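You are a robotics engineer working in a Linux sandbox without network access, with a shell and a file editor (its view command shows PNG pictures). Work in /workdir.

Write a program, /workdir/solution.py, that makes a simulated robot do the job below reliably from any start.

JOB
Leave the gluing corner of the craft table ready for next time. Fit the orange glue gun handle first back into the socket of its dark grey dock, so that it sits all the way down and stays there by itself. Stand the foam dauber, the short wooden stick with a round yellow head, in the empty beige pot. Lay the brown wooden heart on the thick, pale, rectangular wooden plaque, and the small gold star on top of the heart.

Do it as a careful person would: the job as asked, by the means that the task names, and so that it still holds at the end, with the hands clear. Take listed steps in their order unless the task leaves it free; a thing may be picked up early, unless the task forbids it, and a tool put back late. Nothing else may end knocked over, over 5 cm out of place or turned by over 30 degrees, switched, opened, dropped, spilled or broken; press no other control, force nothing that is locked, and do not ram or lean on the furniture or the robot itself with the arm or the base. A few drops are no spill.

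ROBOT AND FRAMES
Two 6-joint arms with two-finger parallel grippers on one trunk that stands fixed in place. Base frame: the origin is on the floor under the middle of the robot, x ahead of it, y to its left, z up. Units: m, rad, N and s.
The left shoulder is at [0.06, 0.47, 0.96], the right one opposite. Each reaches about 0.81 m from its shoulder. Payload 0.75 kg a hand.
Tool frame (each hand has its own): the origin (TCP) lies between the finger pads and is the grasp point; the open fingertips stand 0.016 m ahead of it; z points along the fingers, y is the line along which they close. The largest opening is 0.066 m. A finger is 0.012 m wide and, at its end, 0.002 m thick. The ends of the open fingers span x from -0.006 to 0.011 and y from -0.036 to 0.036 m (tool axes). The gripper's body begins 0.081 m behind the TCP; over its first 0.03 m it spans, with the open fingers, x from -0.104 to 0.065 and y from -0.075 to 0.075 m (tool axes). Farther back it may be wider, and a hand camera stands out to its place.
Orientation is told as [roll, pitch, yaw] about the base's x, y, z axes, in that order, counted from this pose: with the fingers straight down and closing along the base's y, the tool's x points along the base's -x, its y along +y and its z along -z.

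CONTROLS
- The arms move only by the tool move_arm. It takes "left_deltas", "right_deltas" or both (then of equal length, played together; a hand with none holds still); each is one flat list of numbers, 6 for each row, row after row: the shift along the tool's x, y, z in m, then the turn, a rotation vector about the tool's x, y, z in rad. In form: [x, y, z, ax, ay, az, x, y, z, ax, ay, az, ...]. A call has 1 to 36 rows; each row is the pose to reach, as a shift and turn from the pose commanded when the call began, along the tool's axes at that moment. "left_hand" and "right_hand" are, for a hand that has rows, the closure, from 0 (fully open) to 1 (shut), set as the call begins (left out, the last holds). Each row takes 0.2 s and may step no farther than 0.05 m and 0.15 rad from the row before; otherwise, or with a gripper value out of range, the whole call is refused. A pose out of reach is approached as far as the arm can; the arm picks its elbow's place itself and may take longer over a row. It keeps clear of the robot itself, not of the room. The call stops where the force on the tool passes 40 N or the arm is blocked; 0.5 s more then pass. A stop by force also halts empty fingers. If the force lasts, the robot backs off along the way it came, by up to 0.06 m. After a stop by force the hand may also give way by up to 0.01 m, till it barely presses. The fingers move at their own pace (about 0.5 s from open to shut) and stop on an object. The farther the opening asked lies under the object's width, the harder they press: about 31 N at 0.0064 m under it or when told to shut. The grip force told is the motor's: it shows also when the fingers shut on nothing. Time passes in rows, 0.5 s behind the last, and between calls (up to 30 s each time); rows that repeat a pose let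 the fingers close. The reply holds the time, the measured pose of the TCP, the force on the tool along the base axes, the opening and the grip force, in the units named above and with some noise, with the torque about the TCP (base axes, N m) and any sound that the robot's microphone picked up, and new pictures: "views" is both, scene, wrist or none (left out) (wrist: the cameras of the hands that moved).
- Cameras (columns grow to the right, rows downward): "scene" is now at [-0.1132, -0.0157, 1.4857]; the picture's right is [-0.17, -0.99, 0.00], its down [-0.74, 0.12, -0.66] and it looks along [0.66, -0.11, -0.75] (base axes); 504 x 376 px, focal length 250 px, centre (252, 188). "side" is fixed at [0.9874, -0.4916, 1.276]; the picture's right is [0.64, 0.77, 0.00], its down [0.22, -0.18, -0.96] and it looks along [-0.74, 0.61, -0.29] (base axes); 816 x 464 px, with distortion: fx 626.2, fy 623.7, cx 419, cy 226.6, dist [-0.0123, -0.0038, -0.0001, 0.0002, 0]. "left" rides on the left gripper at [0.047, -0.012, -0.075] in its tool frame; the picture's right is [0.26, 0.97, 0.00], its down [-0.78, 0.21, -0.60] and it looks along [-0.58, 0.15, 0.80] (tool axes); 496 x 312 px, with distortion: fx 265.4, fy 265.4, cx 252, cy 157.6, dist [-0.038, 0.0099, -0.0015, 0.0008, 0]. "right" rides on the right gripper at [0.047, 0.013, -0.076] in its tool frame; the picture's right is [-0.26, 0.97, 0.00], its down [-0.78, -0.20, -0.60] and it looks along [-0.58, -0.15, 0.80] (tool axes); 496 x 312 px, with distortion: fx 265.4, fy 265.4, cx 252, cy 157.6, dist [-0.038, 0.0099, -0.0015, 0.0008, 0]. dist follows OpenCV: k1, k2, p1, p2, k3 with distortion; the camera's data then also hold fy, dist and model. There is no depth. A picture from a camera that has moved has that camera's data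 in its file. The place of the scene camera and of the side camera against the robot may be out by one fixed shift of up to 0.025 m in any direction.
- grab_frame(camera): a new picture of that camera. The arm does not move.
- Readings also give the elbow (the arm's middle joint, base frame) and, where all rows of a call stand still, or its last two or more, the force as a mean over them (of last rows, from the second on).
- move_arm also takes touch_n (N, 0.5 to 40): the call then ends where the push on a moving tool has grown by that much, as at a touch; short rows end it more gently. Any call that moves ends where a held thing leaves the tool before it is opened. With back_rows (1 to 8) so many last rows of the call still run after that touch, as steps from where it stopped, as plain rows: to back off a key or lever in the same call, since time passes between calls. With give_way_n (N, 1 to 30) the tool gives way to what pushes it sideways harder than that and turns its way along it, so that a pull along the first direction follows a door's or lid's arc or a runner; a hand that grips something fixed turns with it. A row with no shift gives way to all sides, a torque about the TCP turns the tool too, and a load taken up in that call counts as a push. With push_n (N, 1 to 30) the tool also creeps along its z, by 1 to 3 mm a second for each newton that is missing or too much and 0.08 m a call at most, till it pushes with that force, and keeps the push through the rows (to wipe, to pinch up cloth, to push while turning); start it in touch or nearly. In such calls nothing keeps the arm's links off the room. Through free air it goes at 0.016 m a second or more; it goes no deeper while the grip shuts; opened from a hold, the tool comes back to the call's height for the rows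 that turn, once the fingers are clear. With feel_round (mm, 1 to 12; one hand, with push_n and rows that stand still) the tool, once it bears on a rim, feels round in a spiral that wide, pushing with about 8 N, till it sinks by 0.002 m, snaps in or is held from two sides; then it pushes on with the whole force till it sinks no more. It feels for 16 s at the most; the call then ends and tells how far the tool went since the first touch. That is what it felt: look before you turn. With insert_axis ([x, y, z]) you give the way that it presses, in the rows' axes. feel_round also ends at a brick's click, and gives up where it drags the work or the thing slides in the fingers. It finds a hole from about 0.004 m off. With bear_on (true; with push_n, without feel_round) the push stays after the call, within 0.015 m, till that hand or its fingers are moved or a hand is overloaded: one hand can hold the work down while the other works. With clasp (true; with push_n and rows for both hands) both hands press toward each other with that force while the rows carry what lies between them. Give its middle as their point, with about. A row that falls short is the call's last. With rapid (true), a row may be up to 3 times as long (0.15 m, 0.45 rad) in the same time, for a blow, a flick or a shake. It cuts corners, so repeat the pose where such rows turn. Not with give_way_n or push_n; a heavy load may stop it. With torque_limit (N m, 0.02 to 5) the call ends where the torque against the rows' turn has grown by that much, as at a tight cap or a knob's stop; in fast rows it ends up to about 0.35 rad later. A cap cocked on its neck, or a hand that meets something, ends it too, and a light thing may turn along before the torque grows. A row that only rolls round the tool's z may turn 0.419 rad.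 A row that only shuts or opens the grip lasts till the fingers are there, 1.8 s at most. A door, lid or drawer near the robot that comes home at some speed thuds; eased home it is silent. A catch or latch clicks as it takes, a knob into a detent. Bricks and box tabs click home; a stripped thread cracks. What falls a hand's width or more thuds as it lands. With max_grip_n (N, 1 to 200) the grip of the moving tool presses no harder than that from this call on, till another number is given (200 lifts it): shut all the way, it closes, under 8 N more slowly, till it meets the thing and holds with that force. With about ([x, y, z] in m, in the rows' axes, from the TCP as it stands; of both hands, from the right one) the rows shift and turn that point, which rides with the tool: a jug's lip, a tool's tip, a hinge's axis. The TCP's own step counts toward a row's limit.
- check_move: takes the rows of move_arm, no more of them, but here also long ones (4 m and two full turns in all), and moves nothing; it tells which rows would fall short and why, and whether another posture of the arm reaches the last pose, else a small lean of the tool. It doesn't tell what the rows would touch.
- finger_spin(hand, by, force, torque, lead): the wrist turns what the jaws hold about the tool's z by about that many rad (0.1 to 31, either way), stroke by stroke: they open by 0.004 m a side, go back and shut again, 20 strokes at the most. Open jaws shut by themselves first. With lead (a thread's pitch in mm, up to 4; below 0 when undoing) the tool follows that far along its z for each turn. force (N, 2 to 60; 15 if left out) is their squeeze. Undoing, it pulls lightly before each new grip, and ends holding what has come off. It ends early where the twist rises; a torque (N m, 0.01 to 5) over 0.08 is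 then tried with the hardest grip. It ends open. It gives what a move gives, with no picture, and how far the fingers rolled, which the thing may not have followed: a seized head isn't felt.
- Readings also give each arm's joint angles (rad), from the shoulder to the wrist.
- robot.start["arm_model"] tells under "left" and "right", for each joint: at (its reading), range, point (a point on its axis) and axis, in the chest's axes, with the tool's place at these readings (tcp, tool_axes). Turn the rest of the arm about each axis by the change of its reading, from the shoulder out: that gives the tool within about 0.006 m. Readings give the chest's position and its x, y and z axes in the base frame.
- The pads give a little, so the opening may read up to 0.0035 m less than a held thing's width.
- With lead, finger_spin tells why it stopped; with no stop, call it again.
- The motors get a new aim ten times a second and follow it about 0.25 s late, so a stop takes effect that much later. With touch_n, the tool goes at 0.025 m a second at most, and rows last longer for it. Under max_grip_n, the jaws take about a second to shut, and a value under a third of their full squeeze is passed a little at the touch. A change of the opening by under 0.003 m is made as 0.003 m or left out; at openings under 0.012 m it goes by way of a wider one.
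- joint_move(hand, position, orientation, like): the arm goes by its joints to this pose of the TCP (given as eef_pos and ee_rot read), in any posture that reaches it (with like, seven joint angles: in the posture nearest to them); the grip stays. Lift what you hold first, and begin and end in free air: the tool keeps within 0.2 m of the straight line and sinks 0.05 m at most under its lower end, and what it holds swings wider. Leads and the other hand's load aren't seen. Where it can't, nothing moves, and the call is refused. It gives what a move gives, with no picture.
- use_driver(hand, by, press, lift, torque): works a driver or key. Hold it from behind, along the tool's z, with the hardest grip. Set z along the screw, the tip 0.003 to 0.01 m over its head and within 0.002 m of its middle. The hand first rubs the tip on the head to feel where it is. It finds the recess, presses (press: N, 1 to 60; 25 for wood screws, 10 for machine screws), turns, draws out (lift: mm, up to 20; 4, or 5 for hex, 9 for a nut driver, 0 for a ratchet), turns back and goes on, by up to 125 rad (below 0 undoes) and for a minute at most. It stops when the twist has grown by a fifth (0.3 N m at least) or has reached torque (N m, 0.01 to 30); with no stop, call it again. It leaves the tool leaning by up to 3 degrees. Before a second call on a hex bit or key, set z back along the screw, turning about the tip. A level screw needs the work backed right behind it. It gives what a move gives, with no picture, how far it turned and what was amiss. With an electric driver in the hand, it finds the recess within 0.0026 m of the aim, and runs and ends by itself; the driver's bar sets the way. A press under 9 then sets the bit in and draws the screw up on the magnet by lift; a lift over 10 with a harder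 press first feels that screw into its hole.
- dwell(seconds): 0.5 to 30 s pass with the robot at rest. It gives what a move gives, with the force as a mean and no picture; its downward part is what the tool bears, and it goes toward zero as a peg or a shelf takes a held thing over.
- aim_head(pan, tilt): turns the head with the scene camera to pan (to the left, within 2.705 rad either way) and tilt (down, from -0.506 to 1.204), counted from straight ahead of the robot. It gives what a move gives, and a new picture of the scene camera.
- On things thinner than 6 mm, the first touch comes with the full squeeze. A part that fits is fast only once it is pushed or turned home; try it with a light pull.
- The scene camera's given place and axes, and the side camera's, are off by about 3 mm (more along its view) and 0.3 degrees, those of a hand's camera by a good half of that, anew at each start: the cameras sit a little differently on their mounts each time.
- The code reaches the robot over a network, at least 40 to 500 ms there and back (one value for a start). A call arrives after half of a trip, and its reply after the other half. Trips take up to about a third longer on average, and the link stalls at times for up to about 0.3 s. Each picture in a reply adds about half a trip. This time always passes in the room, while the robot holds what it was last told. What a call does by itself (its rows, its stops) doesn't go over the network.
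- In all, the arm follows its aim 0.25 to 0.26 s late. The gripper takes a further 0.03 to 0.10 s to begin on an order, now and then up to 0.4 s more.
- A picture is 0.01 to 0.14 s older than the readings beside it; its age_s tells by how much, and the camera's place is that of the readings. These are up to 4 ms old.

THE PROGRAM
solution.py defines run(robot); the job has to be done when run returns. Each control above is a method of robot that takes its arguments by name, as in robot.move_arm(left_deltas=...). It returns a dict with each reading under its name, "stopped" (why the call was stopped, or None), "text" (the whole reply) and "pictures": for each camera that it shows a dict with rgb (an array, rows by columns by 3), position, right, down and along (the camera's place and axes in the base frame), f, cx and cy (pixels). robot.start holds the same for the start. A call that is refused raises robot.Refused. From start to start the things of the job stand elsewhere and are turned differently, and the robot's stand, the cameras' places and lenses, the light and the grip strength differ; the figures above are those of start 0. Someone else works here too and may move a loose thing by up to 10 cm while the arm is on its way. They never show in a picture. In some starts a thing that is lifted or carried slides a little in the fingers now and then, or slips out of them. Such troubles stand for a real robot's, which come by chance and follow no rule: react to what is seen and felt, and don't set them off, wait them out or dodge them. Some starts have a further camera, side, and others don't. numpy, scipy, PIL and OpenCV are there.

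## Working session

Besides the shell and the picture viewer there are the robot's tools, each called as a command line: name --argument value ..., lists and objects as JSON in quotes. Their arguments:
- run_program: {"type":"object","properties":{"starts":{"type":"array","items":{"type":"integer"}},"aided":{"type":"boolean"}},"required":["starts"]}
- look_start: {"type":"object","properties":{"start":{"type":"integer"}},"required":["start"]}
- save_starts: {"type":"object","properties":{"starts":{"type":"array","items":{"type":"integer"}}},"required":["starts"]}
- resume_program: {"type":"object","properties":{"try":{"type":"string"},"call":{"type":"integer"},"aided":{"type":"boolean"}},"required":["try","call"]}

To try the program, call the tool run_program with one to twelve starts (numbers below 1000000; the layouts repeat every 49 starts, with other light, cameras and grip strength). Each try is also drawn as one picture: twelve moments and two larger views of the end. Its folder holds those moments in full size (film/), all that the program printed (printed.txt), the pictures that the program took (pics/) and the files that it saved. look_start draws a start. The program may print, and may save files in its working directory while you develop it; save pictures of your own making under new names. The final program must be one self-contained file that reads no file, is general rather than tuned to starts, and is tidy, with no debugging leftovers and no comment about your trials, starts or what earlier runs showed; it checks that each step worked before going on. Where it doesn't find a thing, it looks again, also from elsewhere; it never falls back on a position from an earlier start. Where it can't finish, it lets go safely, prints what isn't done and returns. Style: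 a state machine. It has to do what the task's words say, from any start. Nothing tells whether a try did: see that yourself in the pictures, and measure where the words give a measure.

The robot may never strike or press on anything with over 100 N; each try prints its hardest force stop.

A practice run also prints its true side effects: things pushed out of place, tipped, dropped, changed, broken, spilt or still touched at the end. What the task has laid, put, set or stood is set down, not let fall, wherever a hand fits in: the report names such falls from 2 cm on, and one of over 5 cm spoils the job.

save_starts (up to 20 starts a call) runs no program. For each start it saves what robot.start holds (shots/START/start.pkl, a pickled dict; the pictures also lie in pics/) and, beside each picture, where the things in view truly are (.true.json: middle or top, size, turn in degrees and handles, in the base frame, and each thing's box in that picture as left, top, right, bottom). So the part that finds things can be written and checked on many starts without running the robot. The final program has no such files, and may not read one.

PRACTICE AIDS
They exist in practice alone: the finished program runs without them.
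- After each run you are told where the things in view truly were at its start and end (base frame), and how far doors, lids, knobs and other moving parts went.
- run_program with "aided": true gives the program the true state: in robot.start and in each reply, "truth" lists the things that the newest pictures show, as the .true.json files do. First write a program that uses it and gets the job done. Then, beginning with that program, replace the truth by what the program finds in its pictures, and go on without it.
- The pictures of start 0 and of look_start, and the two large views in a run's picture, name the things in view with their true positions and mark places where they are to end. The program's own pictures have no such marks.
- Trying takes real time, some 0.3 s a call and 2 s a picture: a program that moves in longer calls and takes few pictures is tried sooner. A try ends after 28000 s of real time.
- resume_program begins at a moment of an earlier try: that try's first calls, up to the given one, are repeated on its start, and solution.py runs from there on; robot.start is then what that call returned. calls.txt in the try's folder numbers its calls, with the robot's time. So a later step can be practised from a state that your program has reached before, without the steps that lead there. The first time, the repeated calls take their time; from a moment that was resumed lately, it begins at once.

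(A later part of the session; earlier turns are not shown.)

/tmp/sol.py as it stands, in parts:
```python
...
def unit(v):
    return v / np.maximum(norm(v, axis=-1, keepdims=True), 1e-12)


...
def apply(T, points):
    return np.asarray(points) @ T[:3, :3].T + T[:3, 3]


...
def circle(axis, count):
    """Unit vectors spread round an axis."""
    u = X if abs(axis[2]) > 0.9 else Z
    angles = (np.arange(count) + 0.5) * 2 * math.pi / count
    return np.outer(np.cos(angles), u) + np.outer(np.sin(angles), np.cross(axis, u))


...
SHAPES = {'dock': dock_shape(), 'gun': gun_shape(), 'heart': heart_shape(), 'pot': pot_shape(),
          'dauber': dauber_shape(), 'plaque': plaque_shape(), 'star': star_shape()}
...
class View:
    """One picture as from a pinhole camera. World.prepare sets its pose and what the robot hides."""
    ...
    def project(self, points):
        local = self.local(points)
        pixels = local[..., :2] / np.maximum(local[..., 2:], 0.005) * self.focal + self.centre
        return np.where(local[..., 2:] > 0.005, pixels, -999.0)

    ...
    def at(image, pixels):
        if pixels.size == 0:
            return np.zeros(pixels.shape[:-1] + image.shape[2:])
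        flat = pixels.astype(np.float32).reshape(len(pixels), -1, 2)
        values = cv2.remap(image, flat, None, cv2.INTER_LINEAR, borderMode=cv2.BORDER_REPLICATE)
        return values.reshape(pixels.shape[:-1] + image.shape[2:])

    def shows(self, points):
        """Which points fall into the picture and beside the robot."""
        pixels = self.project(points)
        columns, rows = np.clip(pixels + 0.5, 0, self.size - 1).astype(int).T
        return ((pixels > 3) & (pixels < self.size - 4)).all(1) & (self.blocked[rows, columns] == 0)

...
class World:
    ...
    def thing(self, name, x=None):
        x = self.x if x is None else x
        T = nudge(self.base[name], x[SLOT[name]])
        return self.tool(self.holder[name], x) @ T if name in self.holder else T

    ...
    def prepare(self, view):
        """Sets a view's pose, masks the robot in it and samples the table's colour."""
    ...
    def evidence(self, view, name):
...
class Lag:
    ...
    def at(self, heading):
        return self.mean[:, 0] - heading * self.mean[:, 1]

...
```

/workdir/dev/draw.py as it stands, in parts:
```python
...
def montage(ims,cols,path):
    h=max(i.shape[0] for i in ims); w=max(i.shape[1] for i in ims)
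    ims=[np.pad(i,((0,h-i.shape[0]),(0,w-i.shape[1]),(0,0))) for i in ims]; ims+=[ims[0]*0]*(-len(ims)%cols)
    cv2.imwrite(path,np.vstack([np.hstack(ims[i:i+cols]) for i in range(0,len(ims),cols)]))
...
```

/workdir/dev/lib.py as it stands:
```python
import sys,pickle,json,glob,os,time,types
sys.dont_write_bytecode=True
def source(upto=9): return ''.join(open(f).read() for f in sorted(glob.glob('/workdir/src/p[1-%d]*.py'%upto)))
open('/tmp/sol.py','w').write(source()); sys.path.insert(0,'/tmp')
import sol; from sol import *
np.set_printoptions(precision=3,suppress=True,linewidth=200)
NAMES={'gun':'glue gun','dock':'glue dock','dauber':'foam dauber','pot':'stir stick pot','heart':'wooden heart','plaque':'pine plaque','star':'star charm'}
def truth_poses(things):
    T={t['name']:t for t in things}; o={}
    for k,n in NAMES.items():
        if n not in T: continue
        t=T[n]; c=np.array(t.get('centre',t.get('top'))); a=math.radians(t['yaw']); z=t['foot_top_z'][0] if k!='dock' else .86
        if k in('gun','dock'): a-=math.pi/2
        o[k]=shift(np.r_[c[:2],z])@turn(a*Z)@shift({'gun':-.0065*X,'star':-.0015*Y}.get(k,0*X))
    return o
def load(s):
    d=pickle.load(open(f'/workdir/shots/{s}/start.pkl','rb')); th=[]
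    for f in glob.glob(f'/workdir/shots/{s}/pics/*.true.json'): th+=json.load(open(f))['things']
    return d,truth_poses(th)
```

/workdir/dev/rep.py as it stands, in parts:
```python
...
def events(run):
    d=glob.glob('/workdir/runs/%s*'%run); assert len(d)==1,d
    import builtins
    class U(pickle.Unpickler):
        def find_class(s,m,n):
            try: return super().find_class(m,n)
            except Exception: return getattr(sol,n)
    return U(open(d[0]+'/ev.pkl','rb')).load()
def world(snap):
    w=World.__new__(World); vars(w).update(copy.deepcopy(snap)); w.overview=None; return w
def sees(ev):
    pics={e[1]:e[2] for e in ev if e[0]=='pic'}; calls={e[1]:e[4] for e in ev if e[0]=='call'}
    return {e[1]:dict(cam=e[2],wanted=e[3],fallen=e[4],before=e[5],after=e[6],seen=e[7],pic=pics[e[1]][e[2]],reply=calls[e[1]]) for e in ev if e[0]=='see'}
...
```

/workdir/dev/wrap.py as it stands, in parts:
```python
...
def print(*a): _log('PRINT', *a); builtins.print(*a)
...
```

View /workdir/runs/010_start0/film.png

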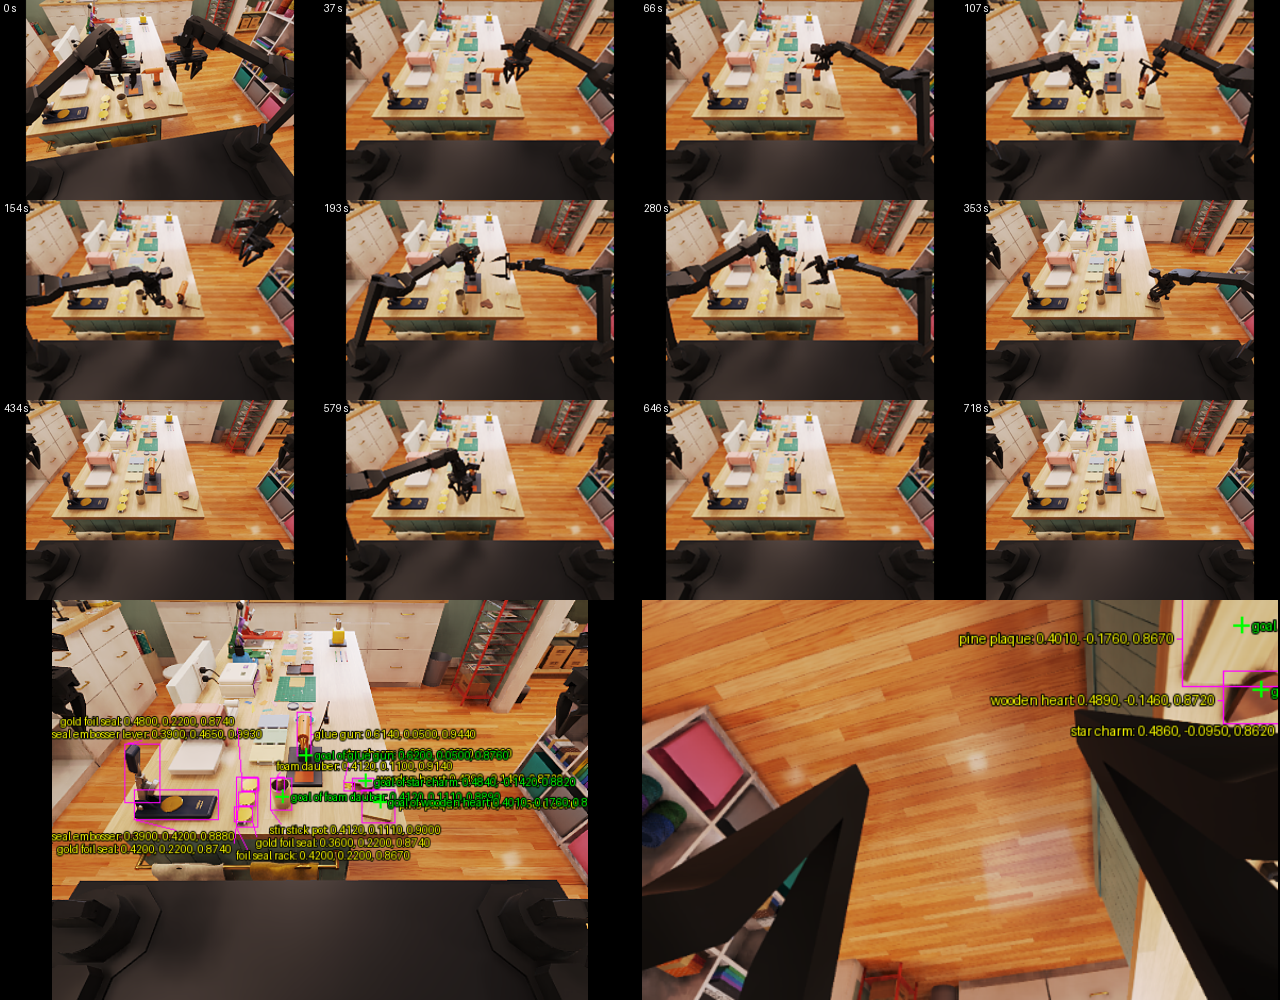

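```bash
cd /workdir; cut -c1-190 runs/010_start0/log.txt | sed -n 141,260p | sed 's/|doc[^|]*//; s/|gun[^|]*//; s/|pot[^|]*//; s/|dau[^|]*//'
```

```text
RELEASE (359s) dauber
  114 fingers left -> 34.2 force 0.0
  115 t302 l to [412.  113.5 991.5] err [-0.   1.4 -0.7] 0.2deg F [-1  0 -9] w 34.2
  116 t305 l to [ 411.1  120.8 1086.6] err [ 0.3  0.8 -0.4] 0.8deg F [-17  15 -13] w 66.1
  117 SEE left 0.1s |hea 99 77 99 d0.1,0.1 |DAU 99 97 96 d0.7,0.1 |pla 99 82 98 d0.1,0.1 |sta 99 79 99 d0.2,0.0
  118 SEE right 0.5s |DAU? 99 40 5 d0.0,0.0
  119 t313 r to [ 299.  -471.6 1199. ] err [-5.6 -1.5  3.3] 1.2deg F [11  1  8] w 65.8
  120 t315 l to [ 399.8  166.  1014.9] err [ 0.5 -1.   1.6] 0.2deg F [ 18 -15   6] w 66.1
  121 SEE left 0.2s |hea 99 76 99 d0.1,0.0 |DAU 99 89 77 d0.4,0.0 |pla 99 71 99 d0.1,0.0 |sta 99 83 99 d0.1,0.0
PLAN (378s) dauber
  leg heart right  tilt 15 at [-13.5  11.6  19.1] roll 0 q [0.92, 0.51, 1.47, -0.01, 0.9, 0.04]
REACH (378s) heart
  122 t321 l to [ 300.4  474.6 1196.9] err [-4.2  4.5  1.2] 1.2deg F [11 -1 10] w 66.1
  123 t326 r to [ 364.3  -62.5 1019.9] err [-4.7  6.4 -7.9] 1.2deg F [-10 -16  -5] w 65.8
  124 SEE right 0.7s |HEA 62 73 99 d0.2,0.0 |pla? 10 63 59 d0.2,0.0 |sta 99 80 99 d0.1,0.0
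  125 t330 r to [376.6 -61.1 943.7] err [ 0.5 -0.6  0.2] 0.4deg F [1 3 6] w 65.8
  126 SEE right 0.2s |HEA 94 72 99 d0.0,0.0 |sta 99 80 99 d0.2,0.1
  127 t334 r to [379.9 -56.6 907.2] err [0.8 0.2 0.2] 0.5deg F [3 2 7] w 65.8
  128 SEE right 0.2s |HEA 99 77 99 d0.1,0.0 |sta 92 84 92 d0.1,0.1
  129 t338 r to [379.8 -54.8 887. ] err [-0.8  0.1 -1.1] 0.1deg F [3 3 7] w 65.8
  130 t340 r to [380.7 -53.5 879.9] err [-0.7  0.5  0.8] 0.1deg F [1 1 5] w 65.8
GRIP (400s) heart
  131 fingers right -> 53.4 force 6.5
  132 t345 r to [379.6 -54.6 917.8] err [-1.  -0.5 -0.5] 0.4deg F [  0   0 -10] w 52.8
CARRY (407s) heart
  133 SEE right 0.1s |HEA 72 74 99 d1.0,0.6 |sta 99 83 99 d0.0,0.1
  134 t351 r to [ 396.6 -207.1  918.1] err [-0.2  0.7  0.9] 0.4deg F [2 2 7] w 52.8
LOWER (414s) heart
  135 SEE scene 0.9s |HEA? 13 84 59 d0.1,0.0 |PLA 70 77 36 d0.1,0.1 |sta 99 77 99 d0.1,0.0
  136 SEE right 0.2s |HEA 70 77 98 d0.6,1.1 |PLA 45 92 60 d0.3,0.1 |sta 47 62 99 d0.1,0.0
  137 t357 r to [ 397.6 -207.8  907.3] err [ 1.1 -0.2  0.3] 0.3deg F [2 1 7] w 52.8
  138 SEE scene 0.3s |HEA? 0 0 0 d0.0,0.0 |PLA 62 73 24 d0.1,0.0 |sta 99 78 99 d0.1,0.0
  139 SEE right 0.1s |HEA 70 81 99 d0.5,0.4 |PLA 45 93 49 d0.0,0.0 |sta 84 74 99 d0.2,0.0
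  140 t362 r to [ 396.5 -206.8  897.6] err [-0.1  0.8  0.1] 0.4deg F [2 2 7] w 52.8
  141 SEE scene 0.4s |HEA? 0 0 0 d0.0,0.0 |PLA 55 72 29 d0.0,0.0 |sta 99 78 99 d0.1,0.0
  142 SEE right 0.2s |HEA 72 83 99 d0.3,0.5 |PLA 55 86 24 d0.1,0.0 |sta 99 79 99 d0.1,0.0
  143 t367 r to [ 395.7 -207.3  892.3] err [-0.8  0.4 -1.2] 0.3deg F [9 6 1] w 52.8
  STOPPED stopped in row 7 (right hand): the held thing left the tool; the commanded pose is now the measured one
  144 t370 r to [ 397.8 -204.9  892.2] err [1.3 2.7 3.7] 1.2deg F [-2 -4 -2] w 28.4
PRINT LOWER: the right arm was stopped: stopped in row 7 (right hand): the held thing left the tool; the commanded pose is now the measured one
RECOVER (440s) heart
  145 fingers right -> 66.1 force 0.1
  146 t376 r to [ 383.1 -213.3  993.9] err [-1.9  0.2  2.7] 0.7deg F [ 1  0 -9] w 66.1
PLAN (447s) heart
SEARCH (447s) heart
  147 t380 r to [ 301.4 -471.6 1197.8] err [-3.2 -1.5  2. ] 0.8deg F [ 1  1 -8] w 66.1
  148 SEE scene 1.3s |DOC 89 82 98 d0.0,0.0 |GUN 99 83 88 d0.2,0.0 |HEA 99 82 99 new [ 441.5 -185.3  873.7] |POT 92 74 98 d0.0,0.0 |DAU 99 76 94 d0.1,0.0 |PLA 77 93 90 d0.0,0.0 |STA 99 77 99
  149 t386 r to [ 401.3 -236.7  994.6] err [-0.2  4.5 -8. ] 1.5deg F [3 1 7] w 66.1
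  150 SEE right 0.2s |HEA 99 73 99 d1.3,0.9 |pla 72 75 84 d0.3,0.0 |sta 99 95 99 d0.1,0.0
PLAN (459s) heart
  leg heart right  tilt 15 at [-13.5  11.6  19.1] roll 0 q [0.68, 0.3, 1.77, -0.06, 0.81, 0.19]
REACH (459s) heart
  151 t390 r to [ 405.1 -199.  1045. ] err [-0.8 -1.   3.2] 0.6deg F [14 10  5] w 66.1
  152 SEE right 0.2s |HEA 57 60 99 d0.1,0.2 |pla 23 58 99 d0.1,0.0 |sta 99 82 25 d0.2,0.1
  153 t395 r to [ 416.  -192.3  955.4] err [ 0.2  0.3 -1.9] 0.3deg F [2 2 6] w 66.1
  154 SEE right 0.2s |HEA 94 74 99 d0.2,0.0 |pla 33 69 99 d0.2,0.0 |sta 94 79 99 d0.1,0.0
  155 t398 r to [ 420.6 -191.3  919.6] err [ 0.8 -0.9 -1.3] 0.2deg F [2 2 6] w 66.1
  156 SEE right 0.2s |HEA 99 76 99 d0.1,0.1 |pla 34 66 54 d0.1,0.0 |sta 99 83 82 d0.0,0.0
  157 t402 r to [ 422.6 -189.5  902.6] err [ 0.8 -0.3  0.6] 0.6deg F [2 1 6] w 66.1
  158 t404 r to [ 422.6 -187.9  893.4] err [-0.2  0.6  0.3] 0.3deg F [3 1 7] w 66.1
GRIP (475s) heart
  159 fingers right -> 0.0 force 4.5
PRINT GRIP: the fingers have shut to 0.000 m, which does not fit the heart
RECOVER (483s) heart
  160 fingers right -> 65.8 force 0.1
  161 t417 r to [ 407.4 -191.5  993.4] err [-2.   0.9  2. ] 0.4deg F [ 3  0 -9] w 65.8
PLAN (490s) heart
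SEARCH (490s) heart
  162 t419 r to [ 347.3 -203.   991.2] err [ 0.4 -0.6  1.8] 0.3deg F [12 12  1] w 65.8
  163 SEE right 2.0s |HEA? 99 17 39 d0.0,0.0 |pla 77 82 99 d17.8,2.9 |sta? 99 31 82 d0.0,0.0
  164 t426 r to [ 436.9 -270.7  983.3] err [ 1.7 -0.8 -5.7] 0.6deg F [4 1 7] w 65.8
  165 SEE right 1.4s |HEA? 99 16 30 d0.2,0.0 |pla 81 64 99 d0.7,0.1 |sta? 99 22 82 d0.2,0.0
  166 t433 r to [ 298.3 -473.  1198.9] err [-6.3 -2.9  3.1] 1.3deg F [12  1 11] w 65.8
  167 SEE scene 1.3s |DOC 89 82 98 d0.1,0.0 |GUN 99 81 88 d0.1,0.0 |HEA 99 62 96 new [ 456.7 -154.4  873.7] |POT 92 73 99 d0.1,0.0 |DAU 99 72 92 d0.2,0.0 |PLA 84 86 96 d0.1,0.0 |STA 59 49 60
  168 t439 r to [ 398.9 -189.5  996. ] err [-3.3  8.8 -7. ] 1.4deg F [-12  -8  -2] w 65.8
  169 SEE right 1.2s |HEA? 99 39 89 d0.0,0.0 |pla 63 88 96 d0.3,0.0 |sta? 35 43 49 d0.0,0.0
  170 t446 r to [386.8 -85.4 988.3] err [-0.2  0.1 -1. ] 0.4deg F [-10 -15  -3] w 65.8
  171 SEE right 1.3s |HEA? 99 30 99 d0.0,0.0 |pla 66 79 91 d0.1,0.0 |sta 70 40 98 d0.1,0.0
  172 t453 r to [ 511.5 -187.6 1002.1] err [ 0.6 -1.2  0.3] 0.6deg F [-3 -1  4] w 65.8
  173 SEE right 1.0s |HEA 99 53 99 d5.2,10.1 |pla 77 73 98 d0.1,0.0 |sta 75 44 81 d0.1,0.0
PLAN (533s) heart
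  leg heart right  tilt 20 at [-20.   14.3  17.1] roll -0 q [0.76, 0.35, 1.72, -0.24, 0.78, -2.49]
REACH (533s) heart
  176 t468 r to [ 406.3 -167.3 1043.6] err [-0.3 -0.3  5. ] 0.8deg F [13 12  4] w 65.8
  177 SEE right 1.0s |HEA? 99 30 99 d0.1,0.0 |pla 70 94 99 d0.1,0.0 |sta? 61 29 47 d0.1,0.0
  178 t474 r to [ 421.2 -163.8  953.1] err [ 0.4 -0.5 -1.7] 0.2deg F [0 2 7] w 65.8
  179 SEE right 0.1s |HEA 90 61 99 d0.2,0.3 |pla 65 93 99 d0.1,0.0 |sta 33 59 83 d0.1,0.0
  180 t477 r to [ 427.  -161.5  917.9] err [-0.2  0.1 -0.5] 0.2deg F [-1  1  6] w 65.8
  181 SEE right 0.1s |HEA 81 52 99 d0.1,0.1 |pla 60 94 98 d0.1,0.0 |sta 23 43 99 d0.1,0.0
  182 t481 r to [ 430.6 -160.4  899.5] err [ 0.2  0.4 -0.1] 0.0deg F [1 2 6] w 65.8
  183 t483 r to [ 432.3 -160.2  891.1] err [0.5 0.1 0.3] 0.1deg F [1 2 8] w 65.8
GRIP (561s) heart
  184 fingers right -> 0.0 force 10.0
PRINT GRIP: the fingers have shut to 0.000 m, which does not fit the heart
RECOVER (568s) heart
  185 fingers right -> 65.5 force 0.1
  186 t495 r to [ 415.3 -166.2  989.2] err [-1.3 -0.9 -0.1] 0.3deg F [  1   0 -10] w 65.5
PLAN (575s) heart
SEARCH (575s) heart
  187 t498 r to [ 468.  -219.9 1004.2] err [0.5 0.9 1.7] 0.6deg F [15 10  2] w 65.5
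  188 SEE right 1.3s |HEA? 99 18 39 d0.1,0.0 |pla? 49 23 99 d0.1,0.0 |sta? 55 31 39 d0.1,0.0
  189 t505 r to [ 398.5 -103.1 1000. ] err [-0.3  0.6 -1.5] 0.8deg F [ -6 -14  -2] w 65.5
  190 SEE right 1.7s |HEA? 99 18 44 d0.0,0.0 |pla 81 76 92 d12.6,1.2 |sta? 80 26 49 d0.0,0.0
  192 t518 r to [ 300.5 -472.2 1199.6] err [-4.1 -2.1  3.9] 1.8deg F [ 4  1 -5] w 65.5
  193 SEE scene 1.1s |DOC 89 81 98 d0.1,0.0 |GUN 99 81 86 d0.2,0.0 |POT 92 73 99 d0.1,0.0 |DAU 99 73 92 d0.1,0.0 |PLA 99 85 91 d0.4,0.1 |STA 99 45 53 d0.1,0.0
  194 t524 r to [ 393. -216. 1022.] err [-2.   6.4 -8.4] 1.5deg F [-8 -4 -2] w 65.5
  195 SEE right 1.1s |pla 94 79 90 d0.2,0.1 |sta? 99 28 63 d0.0,0.0
  196 t528 r to [ 420.8 -201.1 1003.1] err [0.7 0.2 3.9] 0.3deg F [17 10  4] w 65.5
  197 SEE right 2.3s |pla 50 73 84 d0.1,0.1 |sta 99 65 98 d21.8,1.4
  198 t534 r to [ 326.8 -198.4 1017.3] err [-0.1 -1.6  0.4] 0.7deg F [14 10  1] w 65.5
  199 SEE right 1.7s |pla 82 63 86 d0.2,0.1 |sta 99 69 99 d0.1,0.6
  200 t540 r to [ 423.9 -292.7 1013.5] err [-0.   1.4 -3.5] 1.0deg F [-17  -5  -6] w 65.5
  201 SEE right 0.8s |pla 72 77 98 d0.3,0.1
  202 t544 r to [ 348.8 -336.5 1019.1] err [ 0.  -0.5  2.5] 0.7deg F [16  5  2] w 65.5
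  203 SEE right 1.3s |pla 99 58 90 d0.1,0.1 |sta 99 55 82 d0.0,0.2
  204 t550 r to [ 301.4 -473.3 1196.2] err [-3.1 -3.3  0.4] 0.7deg F [ 2  1 -8] w 65.5
  205 t555 l to [ 401.4   23.1 1007.4] err [-12.6 -11.8  -8.7] 1.6deg F [-15  15  -4] w 66.1
  206 SEE left 1.4s |pla? 17 24 59 d0.0,0.0 |sta 63 79 86 d0.1,0.2
  207 t562 l to [ 302.8  474.7 1197.1] err [-1.8  4.6  1.4] 1.1deg F [11 -2 10] w 66.1
  208 t567 r to [ 527.8 -167.4  989.2] err [-4.2 11.2 -9.6] 1.6deg F [-13  -7   0] w 65.5
```

```bash
cd /workdir; grep -n "leg heart\|fingers\|PRINT" runs/010_start1/log.txt | cut -c1-150; cat dev/x_heart.py
```

```text
23:   19 fingers right -> 37.0 force 33.3
44:   38 fingers right -> 65.9 force 0.0
62:   53 fingers left -> 37.0 force 32.4
82:   70 fingers left -> 65.9 force 0.1
100:   85 fingers left -> 14.3 force 33.0
119:  101 fingers left -> 34.3 force 0.1
125:  leg heart right  tilt 15 at [13.5 11.6 19.1] roll -0 q [1.1, 0.64, 1.25, -0.25, 1.13, 1.13]
140:  leg heart right  tilt 10 at [12.8 11.3 18.7] roll 0 q [0.96, 0.68, 1.15, -0.14, 1.19, 0.92]
151:  124 fingers right -> 41.6 force 3.9
152:PRINT GRIP: the fingers have shut to 0.042 m, which does not fit the heart
154:  125 fingers right -> 65.6 force 0.1
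161:  leg heart right  tilt 10 at [18.4 13.6 17.6] roll -0 q [0.94, 0.72, 1.09, -0.14, 1.22, -2.24]
172:  138 fingers right -> 0.0 force 6.8
173:PRINT GRIP: the fingers have shut to 0.000 m, which does not fit the heart
175:  139 fingers right -> 65.6 force 0.1
184:  leg heart right  tilt 35 at [17.5 13.3 19.4] roll 0 q [0.98, 0.61, 1.4, -0.62, 0.77, 1.15]
196:  155 fingers right -> 32.9 force 0.0
197:PRINT GRIP: the fingers have shut to 0.033 m, which does not fit the heart
199:  156 fingers right -> 65.9 force 0.0
208:  leg heart right  tilt 20 at [20.  14.3 17.1] roll -0 q [0.9, 0.8, 0.98, -0.26, 1.12, -2.31]
219:  173 fingers right -> 37.8 force 2.6
220:PRINT GRIP: the fingers have shut to 0.038 m, which does not fit the heart
222:  174 fingers right -> 65.3 force 0.0
231:  leg heart right  tilt 35 at [17.5 13.3 19.4] roll 0 q [0.92, 0.78, 1.08, -0.55, 0.9, 1.07]
242:  189 fingers right -> 0.0 force 9.9
243:PRINT GRIP: the fingers have shut to 0.000 m, which does not fit the heart
245:  190 fingers right -> 65.9 force 0.0
254:  leg heart right  tilt 35 at [17.5 13.3 19.4] roll -0 q [0.86, 0.85, 0.96, -0.45, 0.86, 0.82]
265:  205 fingers right -> 0.0 force 4.2
266:PRINT GRIP: the fingers have shut to 0.000 m, which does not fit the heart
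268:  206 fingers right -> 65.9 force 0.0
277:  leg heart right  tilt 40 at [25.1 16.4 19.1] roll 0 q [0.87, 0.95, 0.8, -0.57, 0.92, 0.97]
289:  222 fingers right -> 0.0 force 11.4
290:PRINT GRIP: the fingers have shut to 0.000 m, which does not fit the heart
292:  223 fingers right -> 65.6 force 0.1
307:PRINT Not done: the heart on the plaque; the star on the heart.
def wedge(sign,width,tilt,flip,skew=0,z=0.001):
    a=22.5*DEG; b=np.array([-sign*math.cos(a),-math.sin(a),0]); c=np.array([sign*.0702,.0351,0])+b*width/2/math.tan(a)
    tool=pinch(math.atan2(b[1],b[0])+sign*skew*DEG,tilt*DEG,flip); P=FINGER_BODY.frames[0]; P=P[P[:,1]<.006]*[1,0,1]
    P=np.vstack([np.linspace(p,q,40) for p,q in (((0.0083,0,.016),(-.0017,0,.016)),((0.0083,0,.016),(.0244,0,-.042)),((-.0017,0,.016),(-.0225,0,-.042)))]); P=apply(tool,P); low=P[:,2].min()
    front=(P[P[:,2]-low+z<.0095]@b).max()
    return shift(c-front*b+(z-low)*Z)@tool,b
def trial(job,width,tilt,force,skew=0,z=.001):
    w,d=job.world,job.driver; H=w.thing('heart')
    cost,side,g,b=min(((strain(s,H@g)+strain(s,backed_off(H@g,.07))+.3*f+(0 if s==job.side else .5),s,g,b) for s in SIDES for sg in (1,-1) for f in (0,1) for g,b in [wedge(sg,width,tilt,f,skew,z)]),key=lambda o:o[0])
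    if not np.isfinite(cost): builtins.print('unreachable',width,tilt); return
    job.side=side; d.park(OTHER[side]); d.travel(side,joint_angles(side,backed_off(H@g,.07)),**{side+'_hand':0.})
    job.look(side,{'heart'}); d.arrive(side,backed_off(w.thing('heart')@g,.025),GENTLE,.002); job.look(side,{'heart'}); H=w.thing('heart')
    d.arrive(side,backed_off(H@g,.006),SLOW,.002); e=d.arrive(side,H@g,SLOW,.0012); job.look(side,{'heart'}); t0=truth('heart')
    d.set_fingers(side,0.,force); r=d.call('dwell',seconds=1); t1=truth('heart'); w1=w.opening[side]; f1=r[side+'_finger_force']; d.picture(side)
    T=w.tool(side); msg=''
    if w1>.04:
        d.slide(side,shift(.025*Z)@T,SLOW); t2=truth('heart'); w2=w.opening[side]; d.picture(side); d.call('dwell',seconds=15); msg=(t2,round(w2*1000,1),'after 15s',truth('heart'),round(w.opening[side]*1000,1)); d.picture(side); d.arrive(side,T,SLOW,.002)
    builtins.print((width,tilt,force,skew),side,'flip' if (inv(g)[:3,:3]@b)[0]>0 else '','err',e*1000,t0,'shut',round(w1*1000,1),f1,t1,msg)
    d.set_fingers(side,OPEN); d.slide(side,backed_off(w.tool(side),.09),GENTLE); w.loosen('heart',spread((.003,.003,0),(0,0,4))); job.look(side,{'heart'}); job.confirmed.discard('heart')
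    if not job.confirm('heart'): job.overview(); job.confirm('heart')
def ONLY(job):
    job.side=None; job.survey()
    for a in ((.058,15,8),(.058,15,30),(.058,0,15),(.058,-20,15),(.058,35,15)): trial(job,*a)
```

```bash
cd /workdir; for r in runs/007* runs/008* runs/009*; do echo == $r; cut -c1-330 $r/printed.txt | head -12; done; python - <<'E'
import json,glob
for s in (0,1,2,3,7,12):
    f=glob.glob(f'shots/{s}/pics/*scene*.true.json')[0]
    d=json.load(open(f)); d=d if isinstance(d,list) else d.get('things',d)
    print(s,[{k:v for k,v in t.items() if k!='box'} for t in d if 'heart' in t['name'] or 'star' in t['name']])
E
ls dev
```

```text
== runs/007_start0
/workdir/runs/007_start0 True []
54 0.0539 0.1 [([0.395, -0.045, 0.865], 73.0)]
50 0.0502 0.6 [([0.397, -0.046, 0.865], 75.0)]
47 0.0473 0.0 [([0.4, -0.066, 0.865], 87.0)]
44 0.0444 0.1 [([0.4, -0.066, 0.865], 87.0)]
41 0.0412 0.1 [([0.4, -0.066, 0.865], 87.0)]
38 0.0383 0.0 [([0.401, -0.066, 0.865], 87.0)]
34 0.0342 0.0 [([0.402, -0.067, 0.865], 85.0)]
0 0.0 22.0 [([0.404, -0.071, 0.865], 92.0)]
== runs/008_start0
40 [ 1.9 40.8  7. ] heart moved [-0.8 -0.5 -0. ] [([0.395, -0.044, 0.865], 73.0, 0)]
38 [ 2.5 37.2  8.2] heart moved [-0.1  0.2  0. ] [([0.396, -0.045, 0.865], 73.0, 0)]
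36 [ 2.5 36.6  7.8] heart moved [-0.6 -1.3 -0. ] [([0.396, -0.045, 0.865], 73.0, 0)]
34 [ 1.2 35.3  8.3] heart moved [ 0.1 -1.   0. ] [([0.397, -0.045, 0.865], 73.0, 0)]
32 [ 1.7 31.   7.9] heart moved [-0.  -4.1  0. ] [([0.401, -0.047, 0.865], 73.0, 0)]
30 [ 2.1 29.8  8.1] heart moved [-0.1 -1.5 -0. ] [([0.402, -0.047, 0.865], 73.0, 0)]
28 [ 2.5 28.9  7.3] heart moved [ 0.1 -0.8  0. ] [([0.403, -0.047, 0.865], 73.0, 0)]
26 [ 2.4 25.4  8.3] heart moved [ 1.  -0.1  0. ] [([0.407, -0.048, 0.865], 73.0, 0)]
calls 175 real 515s
== runs/009_start1
calls 15 real 58s
Traceback (most recent call last):
  File "solution.py", line 1835, in run
    if ONLY: ONLY(job)
             ~~~~^^^^^
  File "solution.py", line 1866, in ONLY
    for a in ((.058,15,8),(.058,15,30),(.058,0,15),(.058,-20,15),(.058,35,15)): trial(job,*a)
                                                                                ~~~~~^^^^^^^^
== runs/009_start7
(0.058, 15, 8, 0) left  err [-0.2  0.2 -0. ] [([0.347, 0.027, 0.865], 172.0, 0)] shut 55.6 8.4 [([0.347, 0.028, 0.865], 172.0, 0)] ([([0.346, 0.03, 0.877], 172.0, 1)], 55.6, 'after 15s', [([0.348, 0.028, 0.884], 172.0, 0)], 55.6)
(0.058, 15, 30, 0) left  err [ 0.4 -0.   1. ] [([0.347, 0.026, 0.865], 172.0, 0)] shut 0.0 25.8 [([0.388, 0.039, 0.865], 170.0, 0)] 
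calls 65 real 171s
Traceback (most recent call last):
  File "solution.py", line 1835, in run
    if ONLY: ONLY(job)
             ~~~~^^^^^
  File "solution.py", line 1866, in ONLY
0 [{'name': 'wooden heart', 'centre': [0.395, -0.044, 0.865], 'size': [0.077, 0.07, 0.01], 'yaw': 73.0, 'tilt': 0, 'foot_top_z': [0.86, 0.87]}, {'name': 'star charm', 'centre': [0.478, -0.115, 0.862], 'size': [0.029, 0.03, 0.004], 'yaw': -43.0, 'tilt': 0, 'foot_top_z': [0.86, 0.864]}]
1 [{'name': 'wooden heart', 'centre': [0.357, -0.005, 0.865], 'size': [0.077, 0.07, 0.01], 'yaw': 161.0, 'tilt': 0, 'foot_top_z': [0.86, 0.87]}, {'name': 'star charm', 'centre': [0.626, -0.121, 0.862], 'size': [0.029, 0.03, 0.004], 'yaw': -43.0, 'tilt': 0, 'foot_top_z': [0.86, 0.864]}]
2 [{'name': 'wooden heart', 'centre': [0.398, 0.021, 0.865], 'size': [0.077, 0.07, 0.01], 'yaw': 50.0, 'tilt': 0, 'foot_top_z': [0.86, 0.87]}, {'name': 'star charm', 'centre': [0.513, -0.026, 0.862], 'size': [0.029, 0.03, 0.004], 'yaw': -19.0, 'tilt': 0, 'foot_top_z': [0.86, 0.864]}]
3 [{'name': 'wooden heart', 'centre': [0.399, -0.049, 0.865], 'size': [0.077, 0.07, 0.01], 'yaw': -9.0, 'tilt': 0, 'foot_top_z': [0.86, 0.87]}, {'name': 'star charm', 'centre': [0.427, -0.234, 0.862], 'size': [0.029, 0.03, 0.004], 'yaw': -36.0, 'tilt': 0, 'foot_top_z': [0.86, 0.864]}]
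7 [{'name': 'wooden heart', 'centre': [0.347, 0.027, 0.865], 'size': [0.077, 0.07, 0.01], 'yaw': 172.0, 'tilt': 0, 'foot_top_z': [0.86, 0.87]}, {'name': 'star charm', 'centre': [0.474, -0.126, 0.862], 'size': [0.029, 0.03, 0.004], 'yaw': -106.0, 'tilt': 0, 'foot_top_z': [0.86, 0.864]}]
12 [{'name': 'wooden heart', 'centre': [0.431, -0.039, 0.865], 'size': [0.077, 0.07, 0.01], 'yaw': -22.0, 'tilt': 0, 'foot_top_z': [0.86, 0.87]}, {'name': 'star charm', 'centre': [0.415, -0.216, 0.862], 'size': [0.029, 0.03, 0.004], 'yaw': -170.0, 'tilt': 0, 'foot_top_z': [0.86, 0.864]}]
base_exp.py
build.sh
col.py
col2.py
draw.py
dry.py
ed.py
err0.py
err1.py
exp1.py
exp2.py
fake.py
fing.py
fing2.py
fit0.py
fm.pkl
fr0.py
fr1.py
fr2.py
fr3.py
fr4.py
g.pkl
hand0.py
kin.py
lib.py
mont.py
plan0.py
rep.py
sceneT.pkl
summ.py
t1.py
vis0.py
vis1.py
watchdog.py
wrap.py
x_heart.py
```

```bash
cd /workdir/dev; cat draw.py | head -50; S=2 C=1 python rep.py 010_start0 128 133
```

```text
from lib import *
def draw(w,v,sc=2,names=None,text=''):
    im=cv2.resize(v.rgb.astype(np.uint8)[...,::-1],None,fx=sc,fy=sc,interpolation=cv2.INTER_CUBIC)
    for c in cv2.findContours(cv2.resize(v.blocked,None,fx=sc,fy=sc,interpolation=0),cv2.RETR_LIST,cv2.CHAIN_APPROX_SIMPLE)[0]: cv2.polylines(im,[c],True,(255,0,255),1)
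    for k in names or w.known:
        P=w.outline(v,k)[0]
        for u in v.project(apply(w.thing(k),P)): cv2.circle(im,tuple(np.round((u+.5)*sc-.5).astype(int).tolist()),1 if sc>1.6 else 0,(0,255,0) if sc>1.6 else (255,0,0),-1)
    cv2.putText(im,text,(4,16),0,.5,(255,255,255),3); cv2.putText(im,text,(4,16),0,.5,(0,0,0),1)
    return im
def montage(ims,cols,path):
    h=max(i.shape[0] for i in ims); w=max(i.shape[1] for i in ims)
    ims=[np.pad(i,((0,h-i.shape[0]),(0,w-i.shape[1]),(0,0))) for i in ims]; ims+=[ims[0]*0]*(-len(ims)%cols)
    cv2.imwrite(path,np.vstack([np.hstack(ims[i:i+cols]) for i in range(0,len(ims),cols)]))
def err(name,T,Tt):
    d=difference(T,Tt); sy=SHAPES[name].symmetry; a=np.degrees(np.arctan2(*(Tt[:3,:3].T@T[:3,0])[1::-1]))
    a=0 if not sy else (a+180/sy)%(360/sy)-180/sy
    return np.r_[d[:3]*1000,a]
```

View /tmp/v.png

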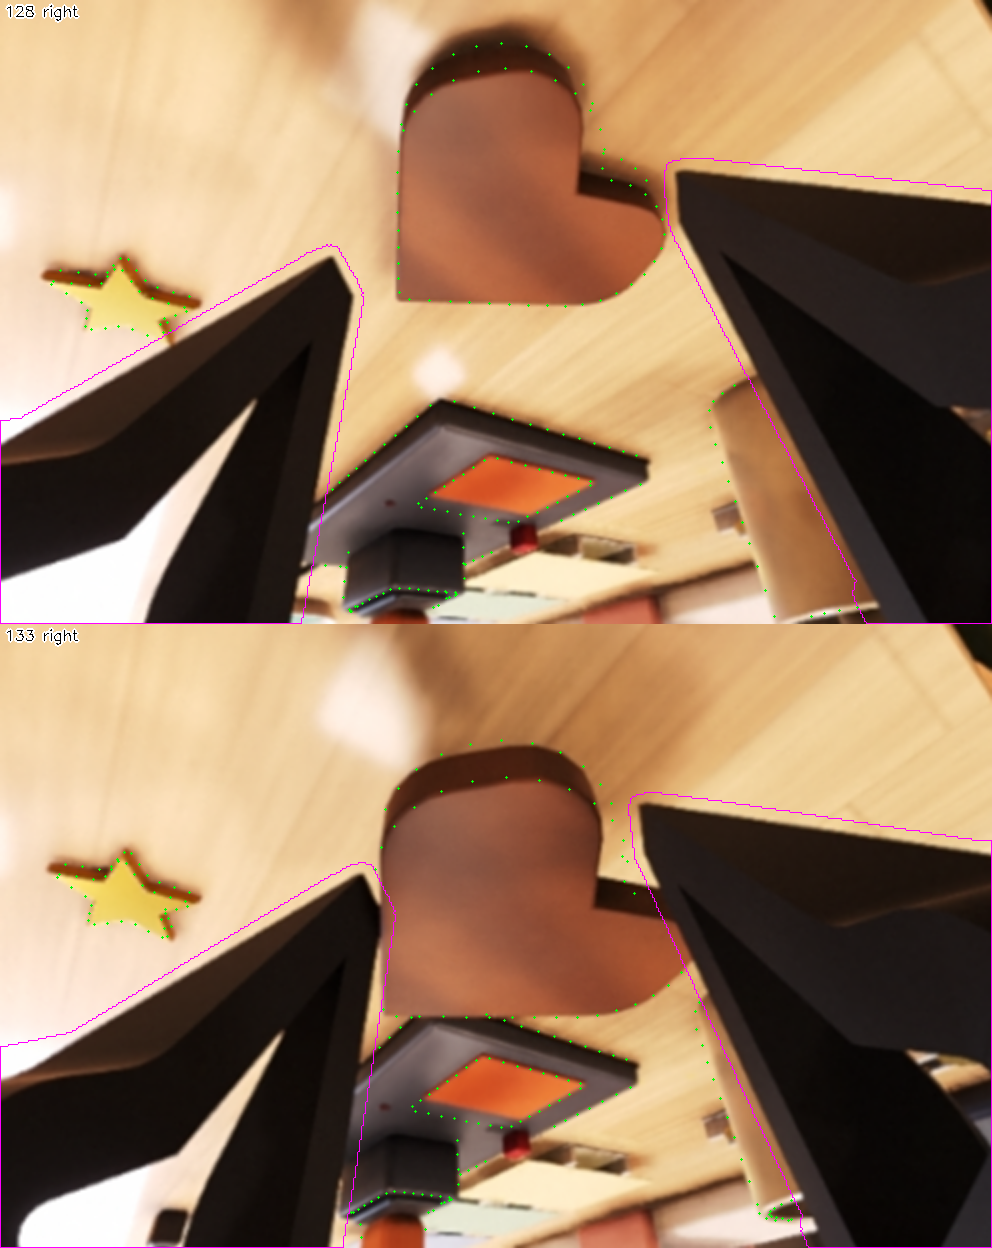

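```bash
cd /workdir/dev; cat > hr.py <<'E'
from rep import *
name=sys.argv[1]; top={'heart':.010,'star':.004}[name]; R={'heart':.05,'star':.025}[name]; N=500
ims=[]
for run,ns in [(a.split(':')[0],list(map(int,a.split(':')[1].split(',')))) for a in sys.argv[2:]]:
    S=sees(events(run))
    for n in ns:
        s=S[n]; v=View(s['cam'],s['pic']); w=world(s['after']); w.prepare(v); T=w.thing(name)
        g=np.linspace(-R,R,N+1); P=np.stack([*np.meshgrid(g,-g),np.full((N+1,N+1),top)],-1)
        im=v.at(v.rgb,v.project(apply(T,P.reshape(-1,3))).reshape(N+1,N+1,2)).astype(np.uint8)[...,::-1].copy()
        for p in SHAPES[name].point[SHAPES[name].point[:,2]>top-.001]: cv2.circle(im,(int(round((p[0]+R)/2/R*N)),int(round((R-p[1])/2/R*N))),1,(0,255,0),-1)
        for k in range(0,N+1,50):
            for l in range(0,N+1,50): cv2.drawMarker(im,(k,l),(255,255,255),0,5)
        cv2.putText(im,'%s %d %s'%(run,n,np.round(apply(inv(T),v.eye)*1000)),(4,16),0,.5,(0,0,0),1); ims.append(im)
montage(ims,2,'/tmp/v.png')
E
grep -n "HEA 99" ../runs/010_start1/log.txt | cut -c1-60 | head -12; python hr.py heart 010_start0:128,150,156 010_start1:121
```

```text
4:    4 SEE scene 7.4s |DOC 96 86 89 new [620.4 104.9 860. ]
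133:  112 SEE right 0.9s |doc 46 76 99 d0.1,0.0 |gun? 12 80 
138:  115 SEE right 0.1s |doc 16 98 99 d0.0,0.0 |HEA 99 73 9
147:  121 SEE right 0.2s |doc 22 91 99 d0.1,0.0 |HEA 99 77 9
159:  128 SEE right 1.2s |doc 41 84 99 d0.0,0.0 |HEA 99 76 9
180:  142 SEE right 1.2s |doc 43 85 80 d0.3,0.0 |HEA 99 72 9
182:  144 SEE right 0.2s |doc 20 97 99 d0.1,0.1 |HEA 99 70 9
191:  151 SEE right 0.2s |doc 24 89 97 d0.0,0.0 |gun 41 75 4
204:  159 SEE right 1.1s |doc 33 83 99 d0.1,0.0 |gun 19 83 9
206:  162 SEE right 0.8s |doc 33 93 87 d0.2,0.0 |HEA 99 74 9
227:  177 SEE right 2.1s |doc 42 79 85 d0.0,0.0 |HEA 99 69 9
229:  179 SEE right 0.2s |doc 35 84 87 d0.2,0.1 |HEA 99 74 9
```

View /tmp/v.png

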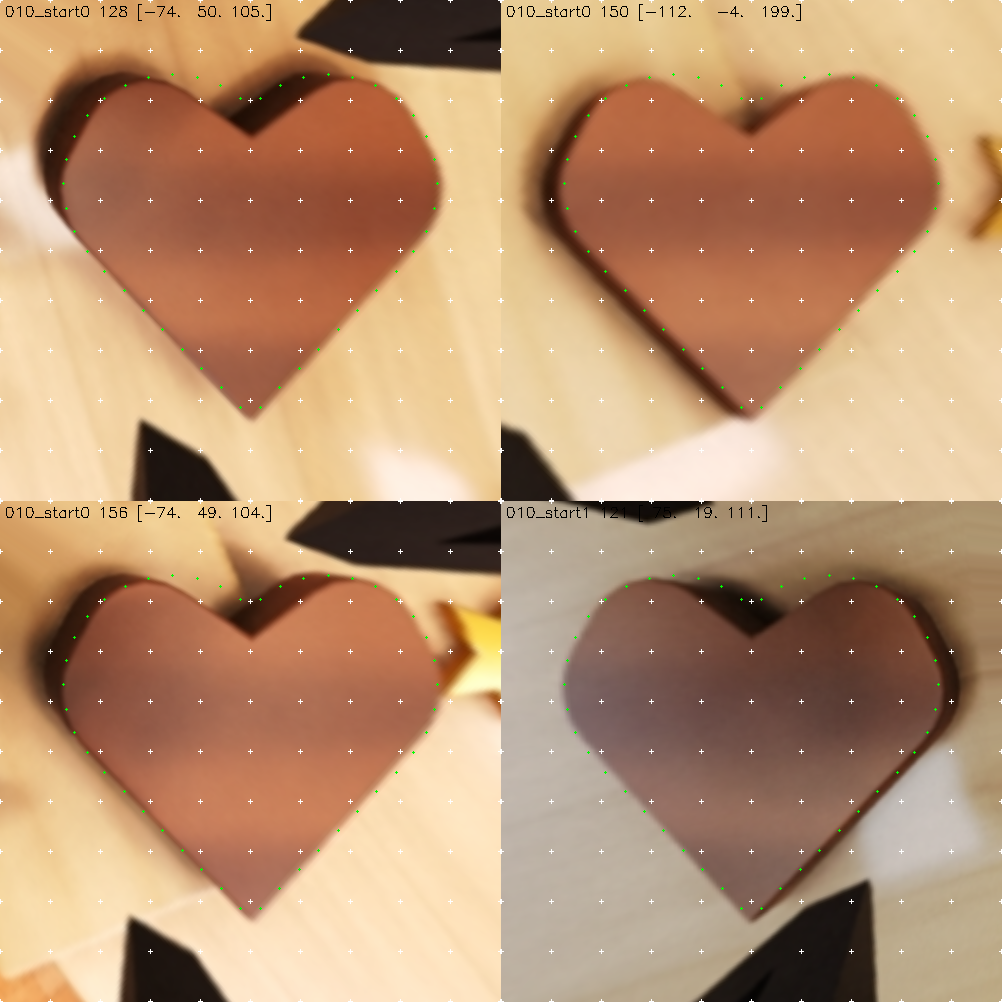

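```bash
cd /workdir/dev; cat > hr2.py <<'E'
from rep import *
half=np.array([(0,-34),(35.5,5),(37.6,8.5),(38.3,12),(37,18),(30,30),(25,33.7),(20.5,34.6),(15,33),(0,23)])/1000
seg=norm(np.diff(half,axis=0),axis=1); s=np.r_[0,np.cumsum(seg)]; u=np.arange(.002,s[-1],.002)
H=np.c_[np.interp(u,s,half[:,0]),np.interp(u,s,half[:,1]),0*u+.01]; D=unit(np.gradient(H,axis=0)); Nn=np.cross(D,Z)
res=[]
for run in ('010_start0','010_start1'):
  for n,s_ in sees(events(run)).items():
    w=world(s_['after'])
    if s_['cam']=='scene' or 'heart' not in s_['seen'] or 'heart' in w.holder: continue
    v=View(s_['cam'],s_['pic']); w.prepare(v); T=w.thing('heart'); eye=apply(inv(T),v.eye); e=w.evidence(v,'heart')
    if norm(eye)>.2 or e.share<.9 or e.edges<.7 or T[2,3]>.863: continue
    for m in ((1,1,1),(-1,1,1)):
        P,Nm=H*m,Nn*m; st=np.arange(-.0025,.00251,.0001)
        prof=v.at(v.image,v.project(apply(T,(P[:,None]+st[:,None]*Nm[:,None]).reshape(-1,3))).reshape(len(P),-1,2))
        sl=norm(prof[:,6:]-prof[:,:-6],axis=2); o=st[3:-3][sl.argmax(1)]
        ok=v.shows(apply(T,P))&(((eye-P)*Nm).sum(1)<0)&(sl.max(1)>.04); res.append(np.where(ok,o,np.nan))
res=np.array(res); o=np.nanmedian(res,0); Q=(H+o[:,None]*Nn)[:,:2]*1000
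print(len(res)); A=np.degrees(np.arctan2(*np.gradient(Q,axis=0).T[::-1]))
print(' '.join('(%.1f,%.1f|%.0f)'%(*q,a) for q,a in zip(Q,A)))
f=np.polyfit(Q[2:24,0],Q[2:24,1],1); print(f,np.degrees(np.arctan(f[0]))); nn=np.array([f[0],1])/math.hypot(f[0],1)
print(np.round((Q[25:]-(0,f[1]))@nn,1))
E
python hr2.py 2>&1 | grep -v Warn; grep -n "sta 99 [89]" ../runs/010_start0/log.txt | cut -c1-30 | tr '\n' ' '; python hr.py star 010_start0:69,133,156,94
```

```text
16
(1.6,-32.8|52) (2.9,-31.2|48) (4.3,-29.8|46) (5.7,-28.4|50) (6.9,-26.7|50) (8.3,-25.3|45) (9.7,-23.9|46) (11.1,-22.4|46) (12.5,-21.1|41) (14.1,-19.8|46) (15.3,-18.2|53) (16.5,-16.6|48) (18.0,-15.2|45) (19.4,-13.8|50) (20.6,-12.2|51) (21.9,-10.6|43) (23.6,-9.5|43) (24.8,-7.9|52) (26.0,-6.3|48) (27.5,-5.0|49) (28.6,-3.3|48) (30.2,-2.0|47) (31.4,-0.4|46) (33.0,0.9|47) (34.1,2.6|57) (35.2,4.3|50) (36.7,5.7|61) (37.2,7.8|77) (37.6,9.7|73) (38.3,11.6|82) (38.2,13.6|97) (37.8,15.6|104) (37.2,17.5|112) (36.3,19.3|118) (35.3,21.0|116) (34.6,22.9|115) (33.7,24.7|119) (32.7,26.4|123) (31.5,28.1|125) (30.3,29.7|128) (29.0,31.3|140) (27.3,32.3|148) (25.6,33.4|154) (23.7,34.1|165) (21.7,34.5|174) (19.7,34.5|-174) (17.8,34.0|-164) (15.9,33.4|-159) (14.0,32.6|-155) (12.2,31.6|-142) (10.9,30.1|-142) (9.1,29.2|-147) (7.5,27.9|-142) (5.9,26.7|-145) (4.2,25.6|-148) (2.5,24.6|-147) (0.9,23.5|-146)
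[  1.075 -34.433] 47.06610986962237
[52.2 54.2 56.  57.6 59.4 60.7 61.8 62.6 63.2 63.7 64.4 64.9 65.4 65.6 65.9 66.  65.4 64.9 64.  62.8 61.4 59.6 57.8 55.9 54.  51.9 50.  48.  46.  44.  42.1 40.1]
49:   37 SEE left 0.4s |doc 77 116:   92 SEE left 0.2s |doc 3 118:   94 SEE left 0.2s |hea 9 137:  110 SEE left 0.2s |doc 6 149:  121 SEE left 0.2s |doc 3 155:  124 SEE right 0.7s |doc  157:  126 SEE right 0.2s |doc  166:  133 SEE right 0.1s |doc  189:  150 SEE right 0.2s |doc  194:  152 SEE right 0.2s |doc  198:  156 SEE right 0.2s |doc  290:  236 SEE left 0.8s |pot 2 
```

View /tmp/v.png

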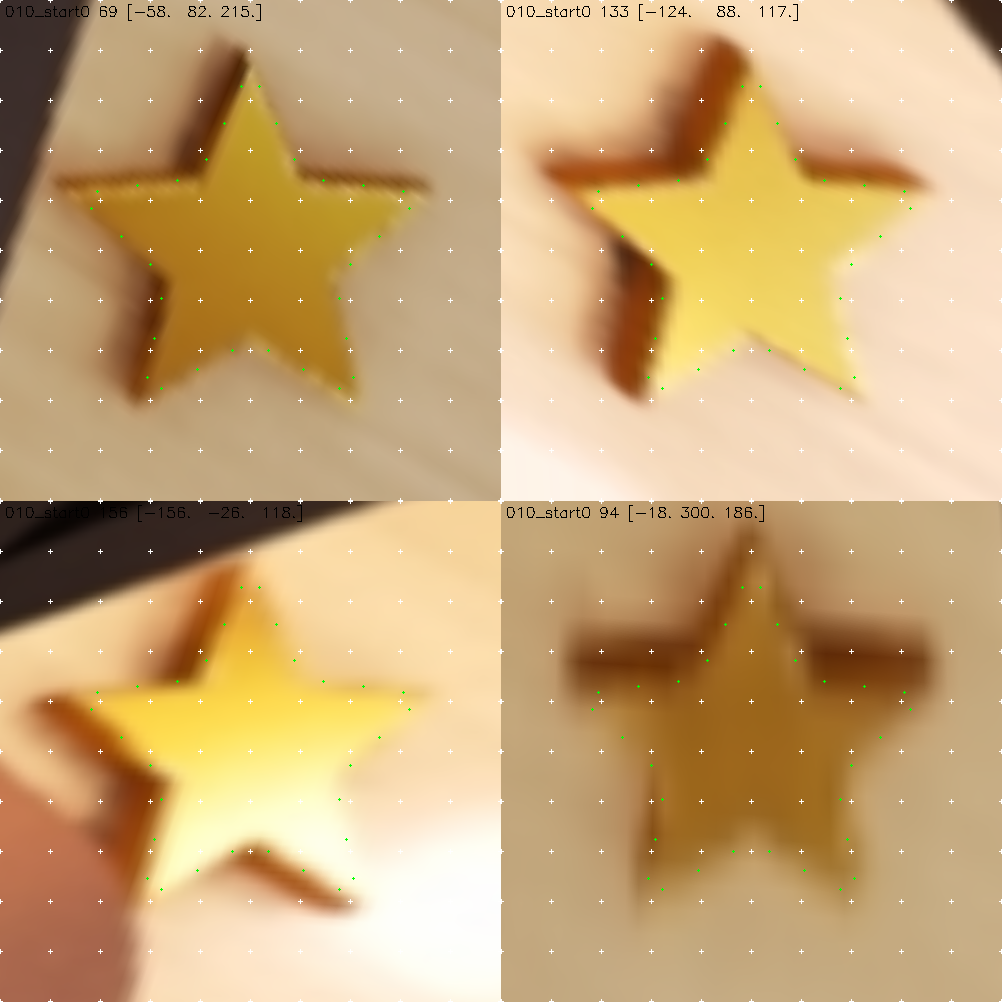

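```bash
cd /workdir/dev; S=1.25 C=2 python rep.py 010_start0 25 34 118 135 43 46
```

```text
(no output)
```

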